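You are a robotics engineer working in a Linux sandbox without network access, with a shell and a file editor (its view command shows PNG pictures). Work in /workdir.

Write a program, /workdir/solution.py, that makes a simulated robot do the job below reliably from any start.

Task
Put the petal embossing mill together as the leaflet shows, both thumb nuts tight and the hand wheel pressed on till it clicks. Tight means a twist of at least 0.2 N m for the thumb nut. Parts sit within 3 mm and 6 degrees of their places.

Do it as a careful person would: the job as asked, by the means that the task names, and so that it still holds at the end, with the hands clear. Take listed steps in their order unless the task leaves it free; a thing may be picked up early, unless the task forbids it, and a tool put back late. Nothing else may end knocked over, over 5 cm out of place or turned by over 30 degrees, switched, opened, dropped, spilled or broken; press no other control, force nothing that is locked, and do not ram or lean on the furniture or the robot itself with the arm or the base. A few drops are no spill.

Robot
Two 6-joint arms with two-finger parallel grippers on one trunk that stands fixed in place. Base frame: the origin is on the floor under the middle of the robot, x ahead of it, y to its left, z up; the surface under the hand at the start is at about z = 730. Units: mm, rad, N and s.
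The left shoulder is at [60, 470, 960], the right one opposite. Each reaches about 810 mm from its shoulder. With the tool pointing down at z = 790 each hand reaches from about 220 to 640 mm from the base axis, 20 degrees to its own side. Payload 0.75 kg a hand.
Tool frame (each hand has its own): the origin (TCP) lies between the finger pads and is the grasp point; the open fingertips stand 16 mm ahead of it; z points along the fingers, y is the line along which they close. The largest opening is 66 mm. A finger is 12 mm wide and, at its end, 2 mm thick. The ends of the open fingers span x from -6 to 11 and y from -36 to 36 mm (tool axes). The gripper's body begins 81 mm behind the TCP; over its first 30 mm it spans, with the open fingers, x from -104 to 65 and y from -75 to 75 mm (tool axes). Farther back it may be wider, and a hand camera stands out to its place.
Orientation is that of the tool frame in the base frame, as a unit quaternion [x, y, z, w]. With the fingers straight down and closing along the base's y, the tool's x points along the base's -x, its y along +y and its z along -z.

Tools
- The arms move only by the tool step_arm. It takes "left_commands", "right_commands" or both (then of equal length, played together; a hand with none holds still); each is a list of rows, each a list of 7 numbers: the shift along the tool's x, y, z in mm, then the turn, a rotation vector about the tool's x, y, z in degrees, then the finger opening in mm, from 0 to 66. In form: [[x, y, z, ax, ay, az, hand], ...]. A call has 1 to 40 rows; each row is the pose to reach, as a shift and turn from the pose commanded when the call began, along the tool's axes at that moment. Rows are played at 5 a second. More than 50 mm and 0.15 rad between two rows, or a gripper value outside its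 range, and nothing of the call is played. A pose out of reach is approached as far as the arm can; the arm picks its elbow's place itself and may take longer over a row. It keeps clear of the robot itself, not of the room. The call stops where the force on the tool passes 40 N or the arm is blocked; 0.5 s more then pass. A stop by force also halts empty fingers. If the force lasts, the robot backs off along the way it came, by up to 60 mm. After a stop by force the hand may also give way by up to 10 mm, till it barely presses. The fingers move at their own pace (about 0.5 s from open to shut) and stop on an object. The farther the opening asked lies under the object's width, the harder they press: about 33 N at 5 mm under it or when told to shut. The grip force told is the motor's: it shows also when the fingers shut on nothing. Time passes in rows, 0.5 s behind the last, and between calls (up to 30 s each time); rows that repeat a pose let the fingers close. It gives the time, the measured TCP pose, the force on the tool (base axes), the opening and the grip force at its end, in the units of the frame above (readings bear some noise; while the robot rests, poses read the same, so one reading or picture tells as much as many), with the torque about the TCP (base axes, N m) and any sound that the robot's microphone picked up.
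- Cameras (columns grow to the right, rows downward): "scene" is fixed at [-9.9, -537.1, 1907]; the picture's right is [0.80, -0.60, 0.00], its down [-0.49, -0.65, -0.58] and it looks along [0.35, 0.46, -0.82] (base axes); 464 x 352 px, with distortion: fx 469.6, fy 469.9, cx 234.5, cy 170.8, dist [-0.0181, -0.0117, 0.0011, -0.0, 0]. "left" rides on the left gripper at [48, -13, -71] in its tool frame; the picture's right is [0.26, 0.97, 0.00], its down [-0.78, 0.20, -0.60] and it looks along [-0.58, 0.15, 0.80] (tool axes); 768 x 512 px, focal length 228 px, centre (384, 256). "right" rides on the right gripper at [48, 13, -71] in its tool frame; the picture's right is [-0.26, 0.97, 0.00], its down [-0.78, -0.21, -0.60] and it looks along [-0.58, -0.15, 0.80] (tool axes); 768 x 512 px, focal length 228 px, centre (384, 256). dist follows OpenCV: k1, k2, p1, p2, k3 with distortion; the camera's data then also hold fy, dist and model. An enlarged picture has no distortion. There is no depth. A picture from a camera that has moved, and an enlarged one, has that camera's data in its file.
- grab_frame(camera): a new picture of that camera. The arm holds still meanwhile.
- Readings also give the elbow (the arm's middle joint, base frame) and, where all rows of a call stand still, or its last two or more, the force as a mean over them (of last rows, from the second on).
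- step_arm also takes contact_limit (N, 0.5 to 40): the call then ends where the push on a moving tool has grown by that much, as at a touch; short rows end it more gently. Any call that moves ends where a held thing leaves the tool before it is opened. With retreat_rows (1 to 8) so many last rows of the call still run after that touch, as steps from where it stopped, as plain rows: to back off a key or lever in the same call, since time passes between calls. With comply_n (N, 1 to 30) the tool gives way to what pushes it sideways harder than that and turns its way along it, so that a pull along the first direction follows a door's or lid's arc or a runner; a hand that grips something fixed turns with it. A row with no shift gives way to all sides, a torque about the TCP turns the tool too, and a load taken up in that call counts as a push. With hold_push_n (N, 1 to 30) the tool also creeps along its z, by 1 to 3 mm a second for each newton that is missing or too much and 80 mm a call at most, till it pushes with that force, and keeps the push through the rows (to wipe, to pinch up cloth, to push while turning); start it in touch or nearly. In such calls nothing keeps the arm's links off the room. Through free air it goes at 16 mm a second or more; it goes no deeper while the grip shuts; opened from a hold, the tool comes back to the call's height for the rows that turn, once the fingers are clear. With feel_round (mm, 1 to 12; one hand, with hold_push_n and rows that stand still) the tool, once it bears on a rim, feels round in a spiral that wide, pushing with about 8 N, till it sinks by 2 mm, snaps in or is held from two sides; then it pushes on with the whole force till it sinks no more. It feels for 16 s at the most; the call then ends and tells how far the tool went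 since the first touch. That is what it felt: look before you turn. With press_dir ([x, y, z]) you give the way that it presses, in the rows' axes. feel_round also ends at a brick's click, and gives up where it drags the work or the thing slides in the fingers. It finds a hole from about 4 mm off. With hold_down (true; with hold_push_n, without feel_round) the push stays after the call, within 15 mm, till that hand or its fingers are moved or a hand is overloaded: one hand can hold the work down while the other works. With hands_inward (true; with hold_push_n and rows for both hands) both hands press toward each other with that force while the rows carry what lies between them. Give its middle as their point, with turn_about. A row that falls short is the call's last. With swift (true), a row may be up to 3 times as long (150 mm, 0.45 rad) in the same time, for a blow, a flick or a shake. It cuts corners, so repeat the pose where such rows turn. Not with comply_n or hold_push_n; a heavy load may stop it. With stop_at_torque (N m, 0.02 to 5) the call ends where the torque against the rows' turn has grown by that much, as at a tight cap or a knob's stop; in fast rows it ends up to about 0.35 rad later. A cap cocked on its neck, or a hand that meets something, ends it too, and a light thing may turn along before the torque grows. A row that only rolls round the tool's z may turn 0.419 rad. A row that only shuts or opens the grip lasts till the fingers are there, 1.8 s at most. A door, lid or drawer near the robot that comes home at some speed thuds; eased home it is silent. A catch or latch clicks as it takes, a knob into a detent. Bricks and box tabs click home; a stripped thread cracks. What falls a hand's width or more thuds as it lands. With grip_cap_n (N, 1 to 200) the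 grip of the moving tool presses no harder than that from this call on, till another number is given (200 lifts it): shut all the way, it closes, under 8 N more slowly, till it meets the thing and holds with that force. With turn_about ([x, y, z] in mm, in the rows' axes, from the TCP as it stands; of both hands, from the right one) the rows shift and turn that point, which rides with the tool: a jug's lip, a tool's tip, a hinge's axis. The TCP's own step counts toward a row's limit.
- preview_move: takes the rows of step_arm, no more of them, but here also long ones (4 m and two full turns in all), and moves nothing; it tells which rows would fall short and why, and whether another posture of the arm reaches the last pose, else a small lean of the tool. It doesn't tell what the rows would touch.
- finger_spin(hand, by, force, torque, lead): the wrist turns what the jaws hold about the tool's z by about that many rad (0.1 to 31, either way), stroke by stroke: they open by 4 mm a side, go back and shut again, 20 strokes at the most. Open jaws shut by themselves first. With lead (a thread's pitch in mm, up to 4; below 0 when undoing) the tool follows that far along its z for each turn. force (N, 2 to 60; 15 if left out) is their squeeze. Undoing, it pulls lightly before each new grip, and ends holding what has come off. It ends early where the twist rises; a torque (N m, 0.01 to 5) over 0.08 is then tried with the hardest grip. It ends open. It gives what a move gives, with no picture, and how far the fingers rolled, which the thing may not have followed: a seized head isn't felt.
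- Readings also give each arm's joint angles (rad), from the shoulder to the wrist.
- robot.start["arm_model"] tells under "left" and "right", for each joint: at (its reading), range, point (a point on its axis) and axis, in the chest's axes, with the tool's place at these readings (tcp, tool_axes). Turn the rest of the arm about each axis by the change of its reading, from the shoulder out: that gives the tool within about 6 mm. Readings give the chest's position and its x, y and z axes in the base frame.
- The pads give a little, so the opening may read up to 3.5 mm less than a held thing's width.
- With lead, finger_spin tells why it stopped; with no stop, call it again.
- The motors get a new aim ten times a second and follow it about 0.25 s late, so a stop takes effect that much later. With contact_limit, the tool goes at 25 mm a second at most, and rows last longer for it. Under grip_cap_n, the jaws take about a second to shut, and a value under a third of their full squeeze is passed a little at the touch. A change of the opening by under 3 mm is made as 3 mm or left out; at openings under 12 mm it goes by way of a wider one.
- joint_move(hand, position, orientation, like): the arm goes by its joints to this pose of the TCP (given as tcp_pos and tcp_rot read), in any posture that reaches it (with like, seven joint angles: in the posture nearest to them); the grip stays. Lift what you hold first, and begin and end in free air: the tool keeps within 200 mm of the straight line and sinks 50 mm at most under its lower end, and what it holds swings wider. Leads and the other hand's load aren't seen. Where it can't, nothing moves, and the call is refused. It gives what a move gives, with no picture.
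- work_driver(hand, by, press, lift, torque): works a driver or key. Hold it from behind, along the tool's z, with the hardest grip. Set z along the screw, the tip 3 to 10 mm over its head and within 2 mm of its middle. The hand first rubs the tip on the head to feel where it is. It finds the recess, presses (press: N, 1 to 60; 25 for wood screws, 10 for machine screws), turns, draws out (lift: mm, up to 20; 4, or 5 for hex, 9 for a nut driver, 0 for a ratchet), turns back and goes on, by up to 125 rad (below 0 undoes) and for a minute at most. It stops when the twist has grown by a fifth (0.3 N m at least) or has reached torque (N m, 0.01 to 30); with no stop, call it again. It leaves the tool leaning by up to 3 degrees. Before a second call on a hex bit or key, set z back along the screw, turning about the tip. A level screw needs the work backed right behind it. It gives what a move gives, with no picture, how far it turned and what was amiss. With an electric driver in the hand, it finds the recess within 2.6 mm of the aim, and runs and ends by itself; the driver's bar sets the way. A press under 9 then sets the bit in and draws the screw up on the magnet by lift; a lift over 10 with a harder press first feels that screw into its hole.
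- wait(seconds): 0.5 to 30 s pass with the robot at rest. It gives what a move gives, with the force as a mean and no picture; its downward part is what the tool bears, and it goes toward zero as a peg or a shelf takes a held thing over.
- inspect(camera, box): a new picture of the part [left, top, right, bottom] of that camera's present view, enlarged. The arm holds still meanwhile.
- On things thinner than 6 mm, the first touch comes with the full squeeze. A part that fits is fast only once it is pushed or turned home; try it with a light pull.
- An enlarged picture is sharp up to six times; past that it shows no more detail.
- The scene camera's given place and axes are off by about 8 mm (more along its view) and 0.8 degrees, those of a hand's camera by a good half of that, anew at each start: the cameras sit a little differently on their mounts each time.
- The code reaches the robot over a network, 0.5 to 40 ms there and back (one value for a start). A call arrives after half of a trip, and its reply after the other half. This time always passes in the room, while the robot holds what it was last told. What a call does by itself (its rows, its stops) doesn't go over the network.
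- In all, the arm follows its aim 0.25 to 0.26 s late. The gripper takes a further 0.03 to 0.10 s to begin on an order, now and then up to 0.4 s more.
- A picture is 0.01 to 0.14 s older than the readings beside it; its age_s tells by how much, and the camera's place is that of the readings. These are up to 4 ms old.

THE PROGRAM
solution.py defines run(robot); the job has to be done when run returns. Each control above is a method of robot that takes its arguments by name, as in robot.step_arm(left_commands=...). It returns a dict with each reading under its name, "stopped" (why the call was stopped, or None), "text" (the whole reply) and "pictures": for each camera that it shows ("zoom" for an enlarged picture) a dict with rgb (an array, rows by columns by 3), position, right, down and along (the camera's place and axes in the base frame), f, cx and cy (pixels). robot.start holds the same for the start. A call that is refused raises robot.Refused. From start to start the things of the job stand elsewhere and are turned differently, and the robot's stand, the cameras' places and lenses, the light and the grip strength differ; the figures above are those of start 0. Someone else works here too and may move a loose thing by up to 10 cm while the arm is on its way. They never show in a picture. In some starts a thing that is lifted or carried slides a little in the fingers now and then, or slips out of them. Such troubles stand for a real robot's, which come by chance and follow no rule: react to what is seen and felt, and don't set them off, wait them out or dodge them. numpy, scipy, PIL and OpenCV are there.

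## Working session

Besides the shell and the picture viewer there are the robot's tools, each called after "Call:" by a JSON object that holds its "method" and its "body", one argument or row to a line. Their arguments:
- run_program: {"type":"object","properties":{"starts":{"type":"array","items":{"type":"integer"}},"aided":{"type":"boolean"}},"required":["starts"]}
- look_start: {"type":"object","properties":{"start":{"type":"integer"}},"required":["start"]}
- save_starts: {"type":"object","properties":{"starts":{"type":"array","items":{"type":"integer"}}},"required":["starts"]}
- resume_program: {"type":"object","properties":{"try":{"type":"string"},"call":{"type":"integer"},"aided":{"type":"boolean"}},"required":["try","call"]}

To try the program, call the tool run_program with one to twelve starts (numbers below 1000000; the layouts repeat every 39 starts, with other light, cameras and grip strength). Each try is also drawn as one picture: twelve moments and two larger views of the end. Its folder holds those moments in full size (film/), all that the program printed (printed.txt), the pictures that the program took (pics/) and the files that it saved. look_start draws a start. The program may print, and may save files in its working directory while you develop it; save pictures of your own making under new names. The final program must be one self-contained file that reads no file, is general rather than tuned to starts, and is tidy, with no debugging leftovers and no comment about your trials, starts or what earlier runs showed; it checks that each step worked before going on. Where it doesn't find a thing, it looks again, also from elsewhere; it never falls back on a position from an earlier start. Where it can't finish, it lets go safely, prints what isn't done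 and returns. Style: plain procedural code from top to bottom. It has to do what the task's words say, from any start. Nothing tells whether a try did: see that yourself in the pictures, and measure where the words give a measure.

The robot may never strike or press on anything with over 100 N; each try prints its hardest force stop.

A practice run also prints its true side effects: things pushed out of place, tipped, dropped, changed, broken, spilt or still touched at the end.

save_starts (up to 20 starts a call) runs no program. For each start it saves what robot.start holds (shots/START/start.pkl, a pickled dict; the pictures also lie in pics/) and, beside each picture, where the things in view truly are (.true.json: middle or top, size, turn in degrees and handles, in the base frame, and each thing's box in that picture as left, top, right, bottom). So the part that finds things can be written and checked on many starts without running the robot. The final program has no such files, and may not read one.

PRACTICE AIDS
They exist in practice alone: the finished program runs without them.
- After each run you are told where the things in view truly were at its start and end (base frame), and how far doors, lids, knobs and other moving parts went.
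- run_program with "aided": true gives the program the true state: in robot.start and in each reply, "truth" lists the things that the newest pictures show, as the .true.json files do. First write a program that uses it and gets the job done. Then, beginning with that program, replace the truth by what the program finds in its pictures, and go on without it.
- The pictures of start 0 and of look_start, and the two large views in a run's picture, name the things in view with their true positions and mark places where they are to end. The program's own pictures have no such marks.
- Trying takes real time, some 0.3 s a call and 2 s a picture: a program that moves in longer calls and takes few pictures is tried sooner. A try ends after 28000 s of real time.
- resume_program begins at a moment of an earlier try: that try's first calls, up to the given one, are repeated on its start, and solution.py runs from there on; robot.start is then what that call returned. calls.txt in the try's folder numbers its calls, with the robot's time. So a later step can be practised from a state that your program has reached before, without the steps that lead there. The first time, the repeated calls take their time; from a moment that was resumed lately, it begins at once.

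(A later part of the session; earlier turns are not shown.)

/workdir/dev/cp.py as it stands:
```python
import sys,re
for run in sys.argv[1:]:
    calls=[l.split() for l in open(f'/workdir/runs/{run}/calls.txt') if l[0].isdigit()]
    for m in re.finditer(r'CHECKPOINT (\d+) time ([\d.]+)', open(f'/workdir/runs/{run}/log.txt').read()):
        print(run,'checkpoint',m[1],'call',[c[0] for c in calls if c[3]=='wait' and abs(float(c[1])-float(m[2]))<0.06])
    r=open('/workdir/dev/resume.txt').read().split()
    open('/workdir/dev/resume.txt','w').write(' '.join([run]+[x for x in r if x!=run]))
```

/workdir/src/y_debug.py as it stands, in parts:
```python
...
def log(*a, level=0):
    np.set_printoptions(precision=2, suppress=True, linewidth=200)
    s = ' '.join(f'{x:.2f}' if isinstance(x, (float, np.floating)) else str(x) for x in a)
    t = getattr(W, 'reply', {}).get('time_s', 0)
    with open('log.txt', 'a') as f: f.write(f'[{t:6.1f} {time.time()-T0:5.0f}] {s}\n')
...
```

Call:
{"method": "run_program", "body": {
  "starts": [0,4,9,12,1,18]
}}

```text
start 0: the program ran to its end; ended at 443 s after 395 calls; force stops 0; side effects: mill upper is still touched; picture: runs/026_start0/film.png
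truly, at the start (base frame, mm): rubber roller middle [440.0, 310.0, 763.0], turned 104.0 degrees; brass vein roller middle [440.0, -260.0, 763.0], turned -170.0 degrees; bearing block middle [331.0, 202.0, 739.0], turned -74.0 degrees; pressure block middle [541.0, 391.0, 747.0], turned -86.0 degrees; bearing block middle [381.0, -34.0, 755.0], turned 42.0 degrees; pressure block middle [642.0, -72.0, 747.0], turned 106.0 degrees; bridge plate middle [620.0, 300.0, 753.0], turned -90.0 degrees; feed table middle [394.0, 43.0, 761.0], turned -158.0 degrees; thumb nut middle [521.0, 307.0, 746.0], turned 137.0 degrees; thumb nut middle [371.0, -276.0, 746.0], turned -31.0 degrees; hand wheel middle [600.0, -306.0, 773.0], turned 90.0 degrees; mill frame middle [546.0, 30.0, 806.0], turned -90.0 degrees; purple craft board middle [530.0, 30.0, 751.0], turned -90.0 degrees
truly, at the end (base frame, mm): rubber roller middle [561.0, 21.0, 797.0], turned 0.0 degrees; brass vein roller middle [565.0, 33.0, 889.0], turned 1.0 degrees; bearing block middle [561.0, 93.0, 822.0], turned 90.0 degrees; pressure block middle [541.0, 391.0, 747.0], turned -86.0 degrees; bearing block middle [561.0, -32.0, 822.0], turned -90.0 degrees; pressure block middle [642.0, -72.0, 747.0], turned 106.0 degrees; bridge plate middle [620.0, 300.0, 753.0], turned -90.0 degrees; feed table middle [394.0, 43.0, 761.0], turned -158.0 degrees; thumb nut middle [521.0, 307.0, 746.0], turned 137.0 degrees; thumb nut middle [371.0, -276.0, 746.0], turned -31.0 degrees; hand wheel middle [600.0, -306.0, 773.0], turned 90.0 degrees; mill frame middle [546.0, 30.0, 806.0], turned -90.0 degrees; purple craft board middle [530.0, 30.0, 751.0], turned -90.0 degrees; embossing mill leaflet middle [841.0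, 93.0, 863.0], turned -87.0 degrees
GAVE UP there is no place to lay the brass roller down

start 4: the program ran to its end; ended at 315 s after 214 calls; force stops 0; side effects: none; picture: runs/026_start4/film.png
truly, at the start (base frame, mm): rubber roller middle [290.0, 460.0, 763.0], turned 140.0 degrees; brass vein roller middle [290.0, -110.0, 763.0], turned 179.0 degrees; bearing block middle [526.0, 237.0, 755.0], turned 0.0 degrees; pressure block middle [190.0, 175.0, 739.0], turned 139.0 degrees; bearing block middle [287.0, 191.0, 755.0], turned -123.0 degrees; pressure block middle [350.0, -114.0, 747.0], turned 93.0 degrees; bridge plate middle [470.0, 450.0, 753.0], turned -90.0 degrees; feed table middle [505.0, -59.0, 761.0], turned 178.0 degrees; thumb nut middle [525.0, 174.0, 746.0], turned -45.0 degrees; thumb nut middle [366.0, 296.0, 746.0], turned -71.0 degrees; hand wheel middle [450.0, -156.0, 773.0], turned 90.0 degrees; mill frame middle [396.0, 180.0, 806.0], turned -90.0 degrees; purple craft board middle [380.0, 180.0, 751.0], turned -90.0 degrees; embossing mill leaflet middle [699.0, 97.0, 863.0], turned -97.0 degrees
truly, at the end (base frame, mm): rubber roller middle [409.0, 170.0, 797.0], turned 0.0 degrees; brass vein roller middle [411.0, 179.0, 833.0], turned 0.0 degrees; bearing block middle [410.0, 242.0, 822.0], turned 90.0 degrees; pressure block middle [190.0, 175.0, 739.0], turned 139.0 degrees; bearing block middle [410.0, 118.0, 822.0], turned -90.0 degrees; pressure block middle [350.0, -114.0, 747.0], turned 93.0 degrees; bridge plate middle [470.0, 450.0, 753.0], turned -90.0 degrees; feed table middle [505.0, -59.0, 761.0], turned 178.0 degrees; thumb nut middle [525.0, 174.0, 746.0], turned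 -45.0 degrees; thumb nut middle [366.0, 296.0, 746.0], turned -71.0 degrees; hand wheel middle [450.0, -156.0, 773.0], turned 90.0 degrees; teal painting shirt middle [472.0, -579.0, 762.0], its own corners (two of the hem, then the upper outer ends) [[551.0, -575.0, 731.0], [479.0, -583.0, 731.0], [423.0, -481.0, 731.0], [527.0, -656.0, 731.0]], the middle of its top edge [388.0, -557.0, 735.0], 20% lying open; mill frame middle [396.0, 180.0, 806.0], turned -90.0 degrees; purple craft board middle [380.0, 180.0, 751.0], turned -90.0 degrees
GAVE UP there is no way to take the pressure block

start 9: the program ran to its end; ended at 1185 s after 725 calls; force stops 0; side effects: mill wheel is still touched; picture: runs/026_start9/film.png
truly, at the start (base frame, mm): rubber roller middle [340.0, 310.0, 763.0], turned 133.0 degrees; brass vein roller middle [340.0, -260.0, 763.0], turned 179.0 degrees; bearing block middle [278.0, 31.0, 755.0], turned 55.0 degrees; pressure block middle [586.0, 162.0, 747.0], turned -1.0 degrees; bearing block middle [490.0, 185.0, 755.0], turned -168.0 degrees; pressure block middle [347.0, 54.0, 747.0], turned 105.0 degrees; bridge plate middle [520.0, 300.0, 753.0], turned -90.0 degrees; feed table middle [542.0, -126.0, 761.0], turned 126.0 degrees; thumb nut middle [293.0, 191.0, 746.0], turned 139.0 degrees; thumb nut middle [575.0, -238.0, 746.0], turned -167.0 degrees; hand wheel middle [500.0, -306.0, 773.0], turned 90.0 degrees; mill frame middle [446.0, 30.0, 806.0], turned -90.0 degrees; purple craft board middle [430.0, 30.0, 751.0], turned -90.0 degrees
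truly, at the end (base frame, mm): rubber roller middle [459.0, 19.0, 797.0], turned 0.0 degrees; brass vein roller middle [459.0, 30.0, 833.0], turned 0.0 degrees; bearing block middle [460.0, -32.0, 822.0], turned -90.0 degrees; pressure block middle [460.0, -32.0, 846.0], turned 90.0 degrees; bridge plate middle [460.0, 28.0, 859.0], turned 90.0 degrees; feed table middle [542.0, -126.0, 761.0], turned 126.0 degrees; thumb nut middle [479.0, 91.0, 870.0], turned 109.0 degrees; thumb nut middle [441.0, -33.0, 870.0], turned 167.0 degrees; hand wheel middle [458.0, -94.0, 798.0], turned -1.0 degrees; mill frame middle [446.0, 29.0, 806.0], turned -90.0 degrees; purple craft board middle [430.0, 30.0, 751.0], turned -90.0 degrees; embossing mill leaflet middle [748.0, -54.0, 863.0], turned -88.0 degrees
GAVE UP the frame is not to be seen

start 12: the program ran to its end; ended at 1125 s after 779 calls; force stops 0; side effects: mill wheel is still touched; picture: runs/026_start12/film.png
truly, at the start (base frame, mm): rubber roller middle [290.0, 361.0, 763.0], turned 113.0 degrees; brass vein roller middle [290.0, -210.0, 763.0], turned 172.0 degrees; bearing block middle [337.0, 389.0, 755.0], turned -23.0 degrees; pressure block middle [259.0, 88.0, 747.0], turned 27.0 degrees; bearing block middle [273.0, -67.0, 755.0], turned 160.0 degrees; pressure block middle [291.0, 33.0, 747.0], turned 128.0 degrees; bridge plate middle [470.0, 350.0, 753.0], turned -90.0 degrees; feed table middle [371.0, -251.0, 761.0], turned -162.0 degrees; thumb nut middle [416.0, -47.0, 746.0], turned 151.0 degrees; thumb nut middle [216.0, 182.0, 746.0], turned 155.0 degrees; hand wheel middle [450.0, -256.0, 773.0], turned 90.0 degrees; mill frame middle [396.0, 80.0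, 806.0], turned -90.0 degrees; purple craft board middle [380.0, 80.0, 751.0], turned -90.0 degrees; embossing mill leaflet middle [689.0, 57.0, 863.0], turned -94.0 degrees
truly, at the end (base frame, mm): rubber roller middle [411.0, 71.0, 797.0], turned 1.0 degrees; brass vein roller middle [410.0, 79.0, 833.0], turned 1.0 degrees; bearing block middle [410.0, 142.0, 822.0], turned -89.0 degrees; bearing block middle [411.0, 18.0, 822.0], turned -90.0 degrees; pressure block middle [411.0, 18.0, 846.0], turned -90.0 degrees; bridge plate middle [411.0, 80.0, 859.0], turned -90.0 degrees; feed table middle [372.0, -251.0, 761.0], turned -162.0 degrees; thumb nut middle [392.0, 18.0, 870.0], turned 114.0 degrees; thumb nut middle [429.0, 142.0, 870.0], turned -105.0 degrees; hand wheel middle [412.0, -44.0, 795.0], turned -1.0 degrees; mill frame middle [397.0, 80.0, 806.0], turned -90.0 degrees; purple craft board middle [381.0, 80.0, 751.0], turned -90.0 degrees; embossing mill leaflet middle [689.0, 57.0, 863.0], turned -94.0 degrees
GAVE UP the hand wheel does not go in

start 1: the program ran to its end; ended at 340 s after 320 calls; force stops 0; side effects: none; picture: runs/026_start1/film.png
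truly, at the start (base frame, mm): rubber roller middle [390.0, 360.0, 763.0], turned 126.0 degrees; brass vein roller middle [390.0, -210.0, 763.0], turned 177.0 degrees; bearing block middle [289.0, 15.0, 739.0], turned 122.0 degrees; pressure block middle [328.0, 298.0, 747.0], turned 21.0 degrees; bearing block middle [349.0, 140.0, 755.0], turned -121.0 degrees; pressure block middle [586.0, -309.0, 747.0], turned 21.0 degrees; bridge plate middle [570.0, 350.0, 753.0], turned -90.0 degrees; feed table middle [599.0, -128.0, 761.0], turned 30.0 degrees; thumb nut middle [462.0, 203.0, 746.0], turned -171.0 degrees; thumb nut middle [392.0, -61.0, 746.0], turned 126.0 degrees; hand wheel middle [550.0, -256.0, 773.0], turned 90.0 degrees; mill frame middle [496.0, 80.0, 806.0], turned -90.0 degrees; purple craft board middle [480.0, 80.0, 751.0], turned -90.0 degrees
truly, at the end (base frame, mm): rubber roller middle [510.0, 70.0, 797.0], turned 0.0 degrees; brass vein roller middle [390.0, -210.0, 763.0], turned 168.0 degrees; bearing block middle [464.0, 318.0, 753.0], turned -121.0 degrees; pressure block middle [328.0, 298.0, 747.0], turned 21.0 degrees; bearing block middle [510.0, 142.0, 822.0], turned -90.0 degrees; pressure block middle [586.0, -309.0, 747.0], turned 20.0 degrees; bridge plate middle [570.0, 350.0, 753.0], turned -90.0 degrees; feed table middle [599.0, -128.0, 761.0], turned 30.0 degrees; thumb nut middle [462.0, 203.0, 746.0], turned -171.0 degrees; thumb nut middle [392.0, -61.0, 746.0], turned 126.0 degrees; hand wheel middle [550.0, -256.0, 773.0], turned 90.0 degrees; teal painting shirt middle [572.0, -679.0, 762.0], its own corners (two of the hem, then the upper outer ends) [[651.0, -675.0, 731.0], [579.0, -683.0, 731.0], [523.0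, -581.0, 731.0], [627.0, -756.0, 731.0]], the middle of its top edge [488.0, -657.0, 735.0], 20% lying open
GAVE UP the bearing block does not go in

start 18: the program ran to its end; ended at 428 s after 367 calls; force stops 0; side effects: none; picture: runs/026_start18/film.png
truly, at the start (base frame, mm): rubber roller middle [390.0, 361.0, 763.0], turned 127.0 degrees; brass vein roller middle [390.0, -210.0, 763.0], turned 179.0 degrees; bearing block middle [329.0, 118.0, 755.0], turned 142.0 degrees; pressure block middle [340.0, 50.0, 747.0], turned -54.0 degrees; bearing block middle [526.0, -21.0, 755.0], turned 76.0 degrees; pressure block middle [500.0, -205.0, 747.0], turned -168.0 degrees; bridge plate middle [570.0, 350.0, 753.0], turned -90.0 degrees; feed table middle [629.0, 57.0, 761.0], turned 71.0 degrees; thumb nut middle [299.0, 237.0, 740.0], turned 111.0 degrees; thumb nut middle [344.0, -19.0, 746.0], turned 47.0 degrees; hand wheel middle [550.0, -256.0, 773.0], turned 90.0 degrees; mill frame middle [496.0, 80.0, 806.0], turned -90.0 degrees; purple craft board middle [480.0, 80.0, 751.0], turned -90.0 degrees
truly, at the end (base frame, mm): rubber roller middle [510.0, 71.0, 797.0], turned 0.0 degrees; brass vein roller middle [390.0, -210.0, 763.0], turned 168.0 degrees; bearing block middle [510.0, 141.0, 822.0], turned -90.0 degrees; pressure block middle [340.0, 50.0, 747.0], turned -54.0 degrees; bearing block middle [355.0, 199.0, 755.0], turned 180.0 degrees; pressure block middle [500.0, -205.0, 747.0], turned -168.0 degrees; bridge plate middle [570.0, 350.0, 753.0], turned -90.0 degrees; feed table middle [629.0, 57.0, 761.0], turned 71.0 degrees; thumb nut middle [299.0, 237.0, 740.0], turned 111.0 degrees; hand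 wheel middle [550.0, -256.0, 773.0], turned 90.0 degrees; teal painting shirt middle [572.0, -679.0, 762.0], its own corners (two of the hem, then the upper outer ends) [[651.0, -674.0, 731.0], [579.0, -683.0, 731.0], [523.0, -581.0, 731.0], [627.0, -756.0, 731.0]], the middle of its top edge [488.0, -657.0, 735.0], 20% lying open
GAVE UP the bearing block does not go in
```

```bash
cd /workdir && cat > dev/lg.sh <<'E'
#!/bin/bash
grep "=====\|TROUBLE\|pushed\| seat \|stopped\|plan \|gripped\|bring\|GAVE\|SOUND\|strokes\|CHECKPOINT 0" /workdir/runs/$1/log.txt | grep -v "show\|direct" | sed -e 's/np.float64//g' -e 's/  */ /g' | cut -c1-${2:-170}
E
chmod +x dev/lg.sh; python dev/cp.py 026_start0 026_start4 026_start9 026_start12 026_start1 026_start18 | awk '{printf "%s:%s=%s ", $1,$3,$5} END {print ""}' | sed 's/026_start//g'; dev/lg.sh 026_start0; echo; dev/lg.sh 026_start1
```

```text
0:0=['46'] 0:1=['88'] 0:2=['153'] 0:3=['287'] 4:0=['60'] 4:1=['95'] 4:2=['135'] 4:3=['175'] 4:4=['212'] 9:0=['85'] 9:1=['120'] 9:2=['180'] 9:3=['221'] 9:4=['258'] 9:5=['294'] 9:6=['329'] 9:7=['373'] 9:8=['518'] 9:9=['670'] 12:0=['57'] 12:1=['93'] 12:2=['133'] 12:3=['177'] 12:4=['215'] 12:5=['248'] 12:6=['300'] 12:7=['342'] 12:8=['455'] 12:9=['590'] 1:0=['45'] 1:1=['78'] 1:2=['118'] 18:0=['57'] 18:1=['95'] 18:2=['138'] 
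[ 104.9 186] CHECKPOINT 0 time 104.90
[ 104.9 186] ===== 0 rubber roller
[ 104.9 187] pick plan left 2.35 width 33.20 tool z [-0.09 -0.25 -0.96] x [ 0.02 -0.97 0.25] q [0.24 0.55 1.84 0.34 0.83 1.51]
[ 129.5 224] gripped 33.10 of 33.20 33.70
[ 131.2 229] bring 2.10 tool z [ 0.48 -0.25 -0.84] x [-0.13 -0.97 0.21] q [ 0.77 0.97 0.98 -0.27 0.68 2.37]
[ 148.9 271] pushed rubber roller of 17 left [ 0.08 0.19 -0.31] [-0.11 -0.18 0.1 ]
[ 152.7 280] seat rubber roller 0.79 [ 0.06 -0.07 0.69] [0.22 0. 0.2 ]
[ 154.3 282] ===== 1 bearing block
[ 154.3 283] pick plan left 7.18 width 28.20 tool z [ 0.37 0.5 -0.79] x [0.47 0.63 0.62] q [ 1.09 0.73 1.78 -0.71 1.09 -0.71]
[ 175.7 312] gripped 27.00 of 28.20 33.30
[ 177.4 316] relay plan 5.11 [514.74 206.14 738.82] up [-0. 0. 1.]
[ 193.9 346] pick plan left 1.24 width 19.10 tool z [ 0.26 -0.43 -0.87] x [-0.43 0.75 -0.5 ] q [ 0.42 0.68 1.71 0.74 0.44 -1.34]
[ 208.7 370] gripped 17.60 of 19.10 33.00
[ 210.4 374] bring 0.98 tool z [ 0.51 0.01 -0.86] x [-0.86 0. -0.51] q [ 0.76 0.89 1.03 -0.51 0.9 0.95]
[ 227.6 419] pushed bearing block of 53 left [ 1.28 0.24 -0.33] [-0.23 -0.34 -0.02]
[ 231.3 427] seat bearing block 0.77 [-0.91 -0.28 0.56] [ 0.25 -0.06 -0.1 ]
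[ 232.8 429] ===== 2 bearing block
[ 232.8 430] pick plan right 2.05 width 19.10 tool z [-0.47 0.54 -0.7 ] x [ 0.46 -0.53 -0.71] q [ 0.65 0.99 1.19 0.89 1.19 -2. ]
[ 252.5 460] gripped 17.60 of 19.10 33.30
[ 254.3 465] bring 1.40 tool z [ 0.71 0. -0.7 ] x [-0.7 0. -0.71] q [ 0.88 0.98 0.95 -0.8 0.83 1.41]
[ 274.6 513] pushed bearing block of 53 left [ -4.01 0.93 -25.32] [ 0.11 0.13 -1.34]
[ 281.6 537] pushed bearing block of 53 left [ -2.77 -0.47 -48.33] [ 0.12 0.55 -1.07]
[ 287.8 557] pushed bearing block of 53 left [ -1.04 -0.83 -49.61] [ 0.13 0.55 -0.4 ]
[ 290.8 563] TROUBLE the bearing block does not go in
[ 291.8 564] bring 1.46 tool z [ 0.75 -0.03 -0.66] x [-0.66 0.02 -0.75] q [ 0.9 0.98 0.97 -0.9 0.87 1.52]
[ 301.4 590] pushed bearing block of 53 left [ 0.42 -0.29 -44.94] [ 0.9 6.54 -1.91]
[ 312.8 619] pushed bearing block of 53 left [ -3.98 0.67 -20.36] [ 0.6 0.07 -1.47]
[ 321.4 641] pushed bearing block of 53 left [ -1.96 -0.61 -48.94] [ 0.9 5.35 -0.83]
[ 324.4 647] TROUBLE the bearing block does not go in
[ 325.4 649] bring 1.57 tool z [ 0.69 -0.02 -0.72] x [-0.72 0.02 -0.69] q [ 0.88 0.99 0.91 -0.75 0.89 1.38]
[ 338.9 687] pushed bearing block of 53 left [-0.07 0.37 0.2 ] [ 0.18 -2.02 0.59]
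[ 342.8 695] seat bearing block 0.74 [ 1.34 -0.1 -0.04] [-0.28 -0.81 -0.73]
[ 344.2 697] ===== 3 brass roller
[ 344.2 698] pick plan right 5.34 width 33.20 tool z [ 0.06 -0.71 -0.7 ] x [-0.06 -0.7 0.71] q [ 0.77 0.94 1.29 -0.56 1.52 -0.48]
[ 361.2 722] gripped 33.10 of 33.20 33.00
[ 363.0 727] bring 4.63 tool z [ 0.5 0.71 -0.5 ] x [-0.5 0.7 0.5] q [0.7 0.92 1.21 1.71 0.23 0.44]
[ 381.9 772] pushed brass roller of 15 left [-0.09 -1.1 -1.99] [0.03 0.19 0.42]
[ 389.8 797] pushed brass roller of 15 left [-0.81 -0.72 -8.84] [-0.31 -0.11 0.59]
[ 395.9 815] pushed brass roller of 15 left [ -0.37 -1.61 -10.4 ] [-0.11 0.43 -0.16]
[ 400.3 823] TROUBLE the brass roller does not go in
[ 401.3 825] bring 4.79 tool z [ 0.5 0.72 -0.49] x [-0.5 0.7 0.51] q [0.7 0.93 1.21 1.73 0.24 0.43]
[ 415.1 858] pushed brass roller of 15 left [ 0.16 -0.54 -1.95] [ 0.09 -0.08 0.45]
[ 422.2 879] pushed brass roller of 15 left [-0.17 -0.55 -7.69] [-1.13 -0.19 -0.45]
[ 429.1 900] pushed brass roller of 15 left [-0.45 -1.13 -5.45] [-0.26 0.35 -0.08]
[ 433.3 909] TROUBLE the brass roller does not go in
[ 434.4 912] TROUBLE there is no place to lay the brass roller down
[ 436.8 916] TROUBLE there is no place to lay the brass roller down
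[ 436.8 916] GAVE UP there is no place to lay the brass roller down

[ 96.2 164] CHECKPOINT 0 time 96.20
[ 96.2 164] ===== 0 rubber roller
[ 96.2 166] pick plan left 1.02 width 33.20 tool z [-0.08 -0.26 -0.96] x [ 0.03 -0.97 0.26] q [0.1 0.41 2.11 0.48 0.72 1.37]
[ 107.9 185] gripped 32.90 of 33.20 33.20
[ 109.6 190] bring 0.27 tool z [ 0.25 -0.24 -0.94] x [-0.05 -0.97 0.24] q [0.67 0.78 1.28 0.11 0.73 2.21]
[ 124.3 226] pushed rubber roller of 17 left [ 0.06 0.75 -0.06] [-0.16 0.02 0.18]
[ 128.2 234] seat rubber roller 0.79 [-0.61 -0.56 0.64] [0.44 0. 0.09]
[ 130.0 236] ===== 1 bearing block
[ 130.0 237] pick plan left 0.45 width 19.10 tool z [ 0.12 -0.06 -0.99] x [-0.86 0.5 -0.13] q [0.84 0.55 1.85 0. 0.62 0.37]
[ 145.4 257] gripped 17.50 of 19.10 33.10
[ 147.1 262] bring 0.48 tool z [ 0.13 0. -0.99] x [-0.99 -0.01 -0.13] q [ 0.62 0.78 1.12 -0.01 1.13 0.68]
[ 163.0 300] pushed bearing block of 53 left [-0.31 0.2 -0.15] [-0.16 -0.42 -0.07]
[ 167.0 307] seat bearing block 0.73 [ 0.45 -0.29 0.24] [ 0.12 0.26 -0.1 ]
[ 168.6 309] ===== 2 bearing block
[ 168.6 310] pick plan left 8.83 width 33.00 tool z [-0.57 -0.42 -0.71] x [ 0.56 0.43 -0.71] q [ 0.79 0.93 1.34 0.92 1.19 -2.16]
[ 187.6 335] gripped 32.20 of 33.00 33.50
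[ 189.3 340] relay plan 6.37 [378.58 205.25 753.76] up [-1. 0. 0.]
[ 204.8 370] pick plan left 2.16 width 19.10 tool z [ 0.39 0.01 -0.92] x [ 0.92 -0. 0.39] q [ 0.88 0.46 2.13 -0.75 0.43 -1.52]
[ 217.3 388] gripped 17.50 of 19.10 33.20
[ 219.1 393] bring 1.78 tool z [ 0.92 0.01 -0.39] x [-0.39 -0. -0.92] q [ 1.02 0.94 1.27 -1.47 0.91 2.09]
[ 234.8 433] pushed bearing block of 53 left [ -1.67 0.84 -47.15] [0.02 0.7 0.39]
[ 240.8 451] pushed bearing block of 53 left [ -1.52 0.75 -47.66] [0.26 0.68 0.39]
[ 246.8 466] pushed bearing block of 53 left [ -1.32 1.74 -49.73] [0.43 0.3 0.34]
[ 249.6 471] TROUBLE the bearing block does not go in
[ 250.6 473] bring 1.78 tool z [ 0.91 0.01 -0.41] x [-0.41 -0.01 -0.91] q [ 1.02 0.94 1.28 -1.45 0.9 2.08]
[ 257.6 493] pushed bearing block of 53 left [ -0.22 1.22 -50.65] [ 0.11 0.57 -0.04]
[ 263.6 511] pushed bearing block of 53 left [ -1.58 2.13 -49.93] [0.49 0.32 0.33]
[ 269.7 530] pushed bearing block of 53 left [ -0.74 0.52 -46.8 ] [-0.04 1.02 0.14]
[ 272.5 535] TROUBLE the bearing block does not go in
[ 273.5 537] bring 1.76 tool z [ 0.91 0.01 -0.41] x [-0.41 -0.01 -0.91] q [ 1.02 0.94 1.28 -1.44 0.9 2.08]
[ 284.3 563] pushed bearing block of 53 left [ -0.89 1. -47.8 ] [0.05 0.13 0.12]
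[ 290.1 578] pushed bearing block of 53 left [ -0.97 1.53 -49.12] [0.39 0.6 0. ]
[ 295.9 594] pushed bearing block of 53 left [ -1.6 0.6 -47.07] [0.24 0.24 0.11]
[ 298.7 599] TROUBLE the bearing block does not go in
[ 299.7 600] bring 1.77 tool z [ 0.92 0.01 -0.4 ] x [-0.4 -0.01 -0.92] q [ 1.02 0.94 1.27 -1.45 0.91 2.09]
[ 307.2 620] pushed bearing block of 53 left [ -1.45 2.04 -49.54] [0.66 0.45 0.12]
[ 312.7 637] pushed bearing block of 53 left [ -1.58 1.45 -48.13] [0.44 0.43 0.28]
[ 318.3 653] pushed bearing block of 53 left [ -0.77 3.12 -50.04] [0.84 0.8 0.32]
[ 321.0 658] TROUBLE the bearing block does not go in
[ 321.0 658] GAVE UP the bearing block does not go in
[ 321.0 658] relay plan 3.84 [451.72 334.43 753.76] up [-1. 0. 0.]
```

```bash
cd /workdir && dev/lg.sh 026_start18 | sed -n '/===== 1/,$p'; sed -n '/===== 2/,$p' runs/026_start18/log.txt | sed -n '/bring/,$p' | grep -v "frame seen\|show.*frame\|show.*grip" | sed -e 's/  */ /g' | cut -c1-150 | head -48
```

```text
[ 184.8 330] ===== 1 bearing block
[ 184.8 330] pick plan left 0.57 width 19.10 tool z [-0.08 -0.1 -0.99] x [ 0.6 0.79 -0.13] q [ 0.88 0.6 1.75 0.19 0.73 -1.49]
[ 206.5 360] gripped 17.60 of 19.10 33.00
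[ 208.2 364] bring 0.45 tool z [ 0.13 0. -0.99] x [-0.99 -0. -0.13] q [ 0.67 0.76 1.17 -0.11 1.06 0.71]
[ 226.3 407] pushed bearing block of 53 left [ 0.61 0.15 -0.11] [-0.42 -0.42 -0.25]
[ 230.3 416] seat bearing block 0.69 [-0.52 -0.45 1.18] [0.64 0.23 0.59]
[ 231.8 417] ===== 2 bearing block
[ 231.8 418] pick plan right 7.45 width 28.20 tool z [ 0.15 0.59 -0.79] x [-0.19 -0.77 -0.61] q [ 0.65 0.99 1.12 0.71 0.59 -1.18]
[ 249.8 447] gripped 26.80 of 28.20 33.00
[ 251.5 455] relay plan 5.49 [348.1 140.66 739.18] up [-0. 0. 1.]
[ 267.5 490] pick plan left 2.11 width 19.10 tool z [ 0.53 -0.3 -0.79] x [-0.69 0.4 -0.61] q [ 0.99 0.48 2.21 -2.08 0.29 2.47]
[ 283.8 513] gripped 17.60 of 19.10 32.60
[ 286.1 519] bring 1.10 tool z [ 0.66 0.02 -0.75] x [-0.75 0. -0.66] q [ 0.98 0.91 1.06 -0.8 0.86 1.4 ]
[ 297.2 552] pushed bearing block of 53 left [ 0.98 0.91 -42.72] [-1.41 0.29 0.62]
[ 307.5 578] pushed bearing block of 53 left [ -0.1 0.87 -44.12] [-0.75 0.39 0.57]
[ 314.6 597] pushed bearing block of 53 left [ 1.17 0.91 -42.1 ] [-1.2 0.24 0.45]
[ 317.7 603] TROUBLE the bearing block does not go in
[ 318.7 604] bring 1.27 tool z [ 0.73 0.01 -0.68] x [-0.68 0.01 -0.73] q [ 1.01 0.9 1.14 -0.98 0.82 1.57]
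[ 326.7 626] pushed bearing block of 53 left [ 0.32 0.71 -44.32] [-0.76 0.48 0.4 ]
[ 333.5 645] pushed bearing block of 53 left [ -0.05 0.44 -43.89] [-0.14 0.82 0.45]
[ 341.9 668] pushed bearing block of 53 left [ 0.6 0.53 -42.72] [-0.95 0.01 0.06]
[ 345.0 674] TROUBLE the bearing block does not go in
[ 346.0 676] bring 1.32 tool z [ 0.73 0.01 -0.68] x [-0.68 0.01 -0.73] q [ 1.01 0.9 1.14 -0.98 0.82 1.57]
[ 354.5 701] pushed bearing block of 53 left [ 1.3 0.46 -35.61] [-0.95 -3.7 -0. ]
[ 362.3 722] pushed bearing block of 53 left [ 0.78 0.59 -35.56] [-1.15 -3.74 -0.06]
[ 369.2 740] pushed bearing block of 53 left [ 0.68 0.67 -43.64] [-0.65 0.44 0.23]
[ 372.3 746] TROUBLE the bearing block does not go in
[ 373.3 747] bring 1.32 tool z [ 0.73 0.01 -0.68] x [-0.68 0.01 -0.73] q [ 1.01 0.9 1.14 -0.98 0.82 1.56]
[ 386.3 779] pushed bearing block of 53 left [ 0.9 0.92 -43.1 ] [-0.89 -0.03 0.58]
[ 394.7 800] pushed bearing block of 53 left [ 0.83 1.04 -43.42] [-0.72 -0.16 0.36]
[ 404.7 823] pushed bearing block of 53 left [ 0.77 0.61 -43.21] [-0.46 0.28 0.73]
[ 407.8 828] TROUBLE the bearing block does not go in
[ 407.8 828] GAVE UP the bearing block does not go in
[ 407.8 829] relay plan 3.75 [347.83 200.66 739.18] up [-0. 0. 1.]
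[ 286.1 519] bring 1.10 tool z [ 0.66 0.02 -0.75] x [-0.75 0. -0.66] q [ 0.98 0.91 1.06 -0.8 0.86 1.4 ]
[ 290.0 530] frame left 0.67 [-0.66 -0.09 -0.55] [-0.03 0.15 0.12] 1.74
[ 290.0 530] grip 0.61 [0.9 0.16 1.67] [-0.12 5.81 -0.89] opening 17.60
[ 290.0 530] show 57 v64 aim
[ 292.3 534] arrive [-0.57 0.65 -2.07] [ 0.12 0.26 -0.26]
[ 292.3 538] frame left 0.69 [ 0.05 0.29 -0.51] [0.03 0.1 0.07] 0.93
[ 292.3 538] grip 0.62 [ 0.22 -0.02 -0.12] [ 0.38 0.01 -0.36] opening 17.60
[ 292.3 538] show 60 v66 aim
[ 294.2 542] arrive [ 0.27 -0.13 0.04] [0.04 0.04 0.12]
[ 294.9 543] advance [ 0. 0. -2.5] miss [ 0.35 -0.71 0.57] [0.05 0.05 0.04] force [ 2. -2.7 5.2]
[ 295.7 545] advance [ 0. 0. -2.5] miss [ 1.35 -0.16 1.09] [-0.08 -0.1 0.09] force [-3.1 5.5 4.7]
[ 296.4 547] advance [ 0. 0. -5.67] miss [ 1.01 0.76 -1.25] [-0.11 0.12 0.26] force [-3.5 3.6 6.3]
[ 297.2 549] advance [ 0. 0. -5.67] miss [ 1.21 1.16 -6.31] [-0.57 0.51 0.49] force [-16.8 21.6 10.9]
[ 297.2 552] frame left 0.75 [ 0.29 -0.17 -0.07] [-0.11 0.09 0.02] 0.77
[ 297.2 552] grip 0.66 [-0.34 0.12 0.31] [-0.4 0.22 0.67] opening 17.60
[ 297.2 552] show 63 v68 aim
[ 297.2 552] pushed bearing block of 53 left [ 0.98 0.91 -42.72] [-1.41 0.29 0.62]
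[ 299.3 559] frame left 0.70 [-0.01 0.27 0.35] [0. 0.09 0.09] 0.84
[ 299.3 559] grip 0.64 [ 0.48 -0.13 -0.51] [-0.01 -0.27 -0.63] opening 17.60
[ 299.3 559] show 66 v70 aim
[ 301.4 563] arrive [-0.42 0.37 -0.01] [-0.1 0.1 -0.11]
[ 303.0 566] arrive [ 0.25 -0.82 0.19] [-0.07 -0.04 0.18]
[ 304.6 569] arrive [-0.26 0.01 0.11] [ 0.07 0.13 -0.22]
[ 305.3 570] advance [ 0. 0. -2.5] miss [ 0.08 -0.18 -0.36] [-0.2 0.16 -0.08] force [ 2.3 -3.4 4.6]
[ 306.1 572] advance [ 0. 0. -2.5] miss [ 0.93 -0.11 0.53] [-0.2 0.02 -0.19] force [ 1.2 -2.6 4.5]
[ 306.8 574] advance [ 0. 0. -5.67] miss [ 0.66 1.06 -2.14] [-0.19 0.32 0.12] force [-0.6 -2.1 5.9]
[ 307.5 576] advance [ 0. 0. -5.67] miss [ 0.44 1.13 -7.29] [-0.29 0.66 0.2 ] force [-1.9 -0.8 11.1]
[ 307.5 578] frame left 0.74 [ 0.04 -0.09 0.06] [-0.09 0.07 0.01] 0.34
[ 307.5 578] grip 0.64 [-0.38 0.09 0.4 ] [0.02 0.27 0.57] opening 17.60
[ 307.5 578] show 69 v72 aim
[ 307.5 578] pushed bearing block of 53 left [ -0.1 0.87 -44.12] [-0.75 0.39 0.57]
[ 309.5 585] frame left 0.70 [ 0.04 -0.05 0.16] [0.02 0.07 0.1 ] 0.37
[ 309.5 585] grip 0.62 [ 0.1 -0.05 -0.11] [ 0.07 -0.22 -0.54] opening 17.60
[ 309.5 585] show 72 v74 aim
[ 311.7 589] arrive [-0.09 0.08 -0.63] [-0.08 0.27 0. ]
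[ 312.4 590] advance [ 0. 0. -2.5] miss [ 0.87 -0.51 0.21] [-0.32 0.3 0.05] force [ 2.2 -3.5 4.4]
[ 313.1 591] advance [ 0. 0. -2.5] miss [ 1.05 -0.24 1.68] [-0.44 0.16 0.15] force [-5.6 7.1 4.2]
[ 313.9 593] advance [ 0. 0. -5.67] miss [ 1.64 0.79 -0.04] [-0.51 0.26 0.22] force [-5.2 6.3 6.2]
[ 314.6 595] advance [ 0. 0. -5.67] miss [ 1.43 0.99 -5.4 ] [-0.55 0.49 0.21] force [-6.2 2.3 10.6]
[ 314.6 597] frame left 0.75 [ 0.26 -0.14 0.05] [-0.08 0.08 -0. ] 0.54
[ 314.6 597] grip 0.66 [-0.3 0.1 0.34] [-0.19 0.24 0.64] opening 17.60
[ 314.6 597] show 75 v76 aim
[ 314.6 597] pushed bearing block of 53 left [ 1.17 0.91 -42.1 ] [-1.2 0.24 0.45]
[ 317.7 603] TROUBLE the bearing block does not go in
[ 318.7 604] bring 1.27 tool z [ 0.73 0.01 -0.68] x [-0.68 0.01 -0.73] q [ 1.01 0.9 1.14 -0.98 0.82 1.57]
[ 319.9 609] frame left 0.67 [ 0.21 0.14 -0.01] [0.05 0.12 0.22] 0.33
[ 319.9 609] grip 0.64 [ 0.68 -0.01 -0.8 ] [-0.56 -0.11 -0.78] opening 17.60
[ 319.9 609] show 78 v78 aim
```

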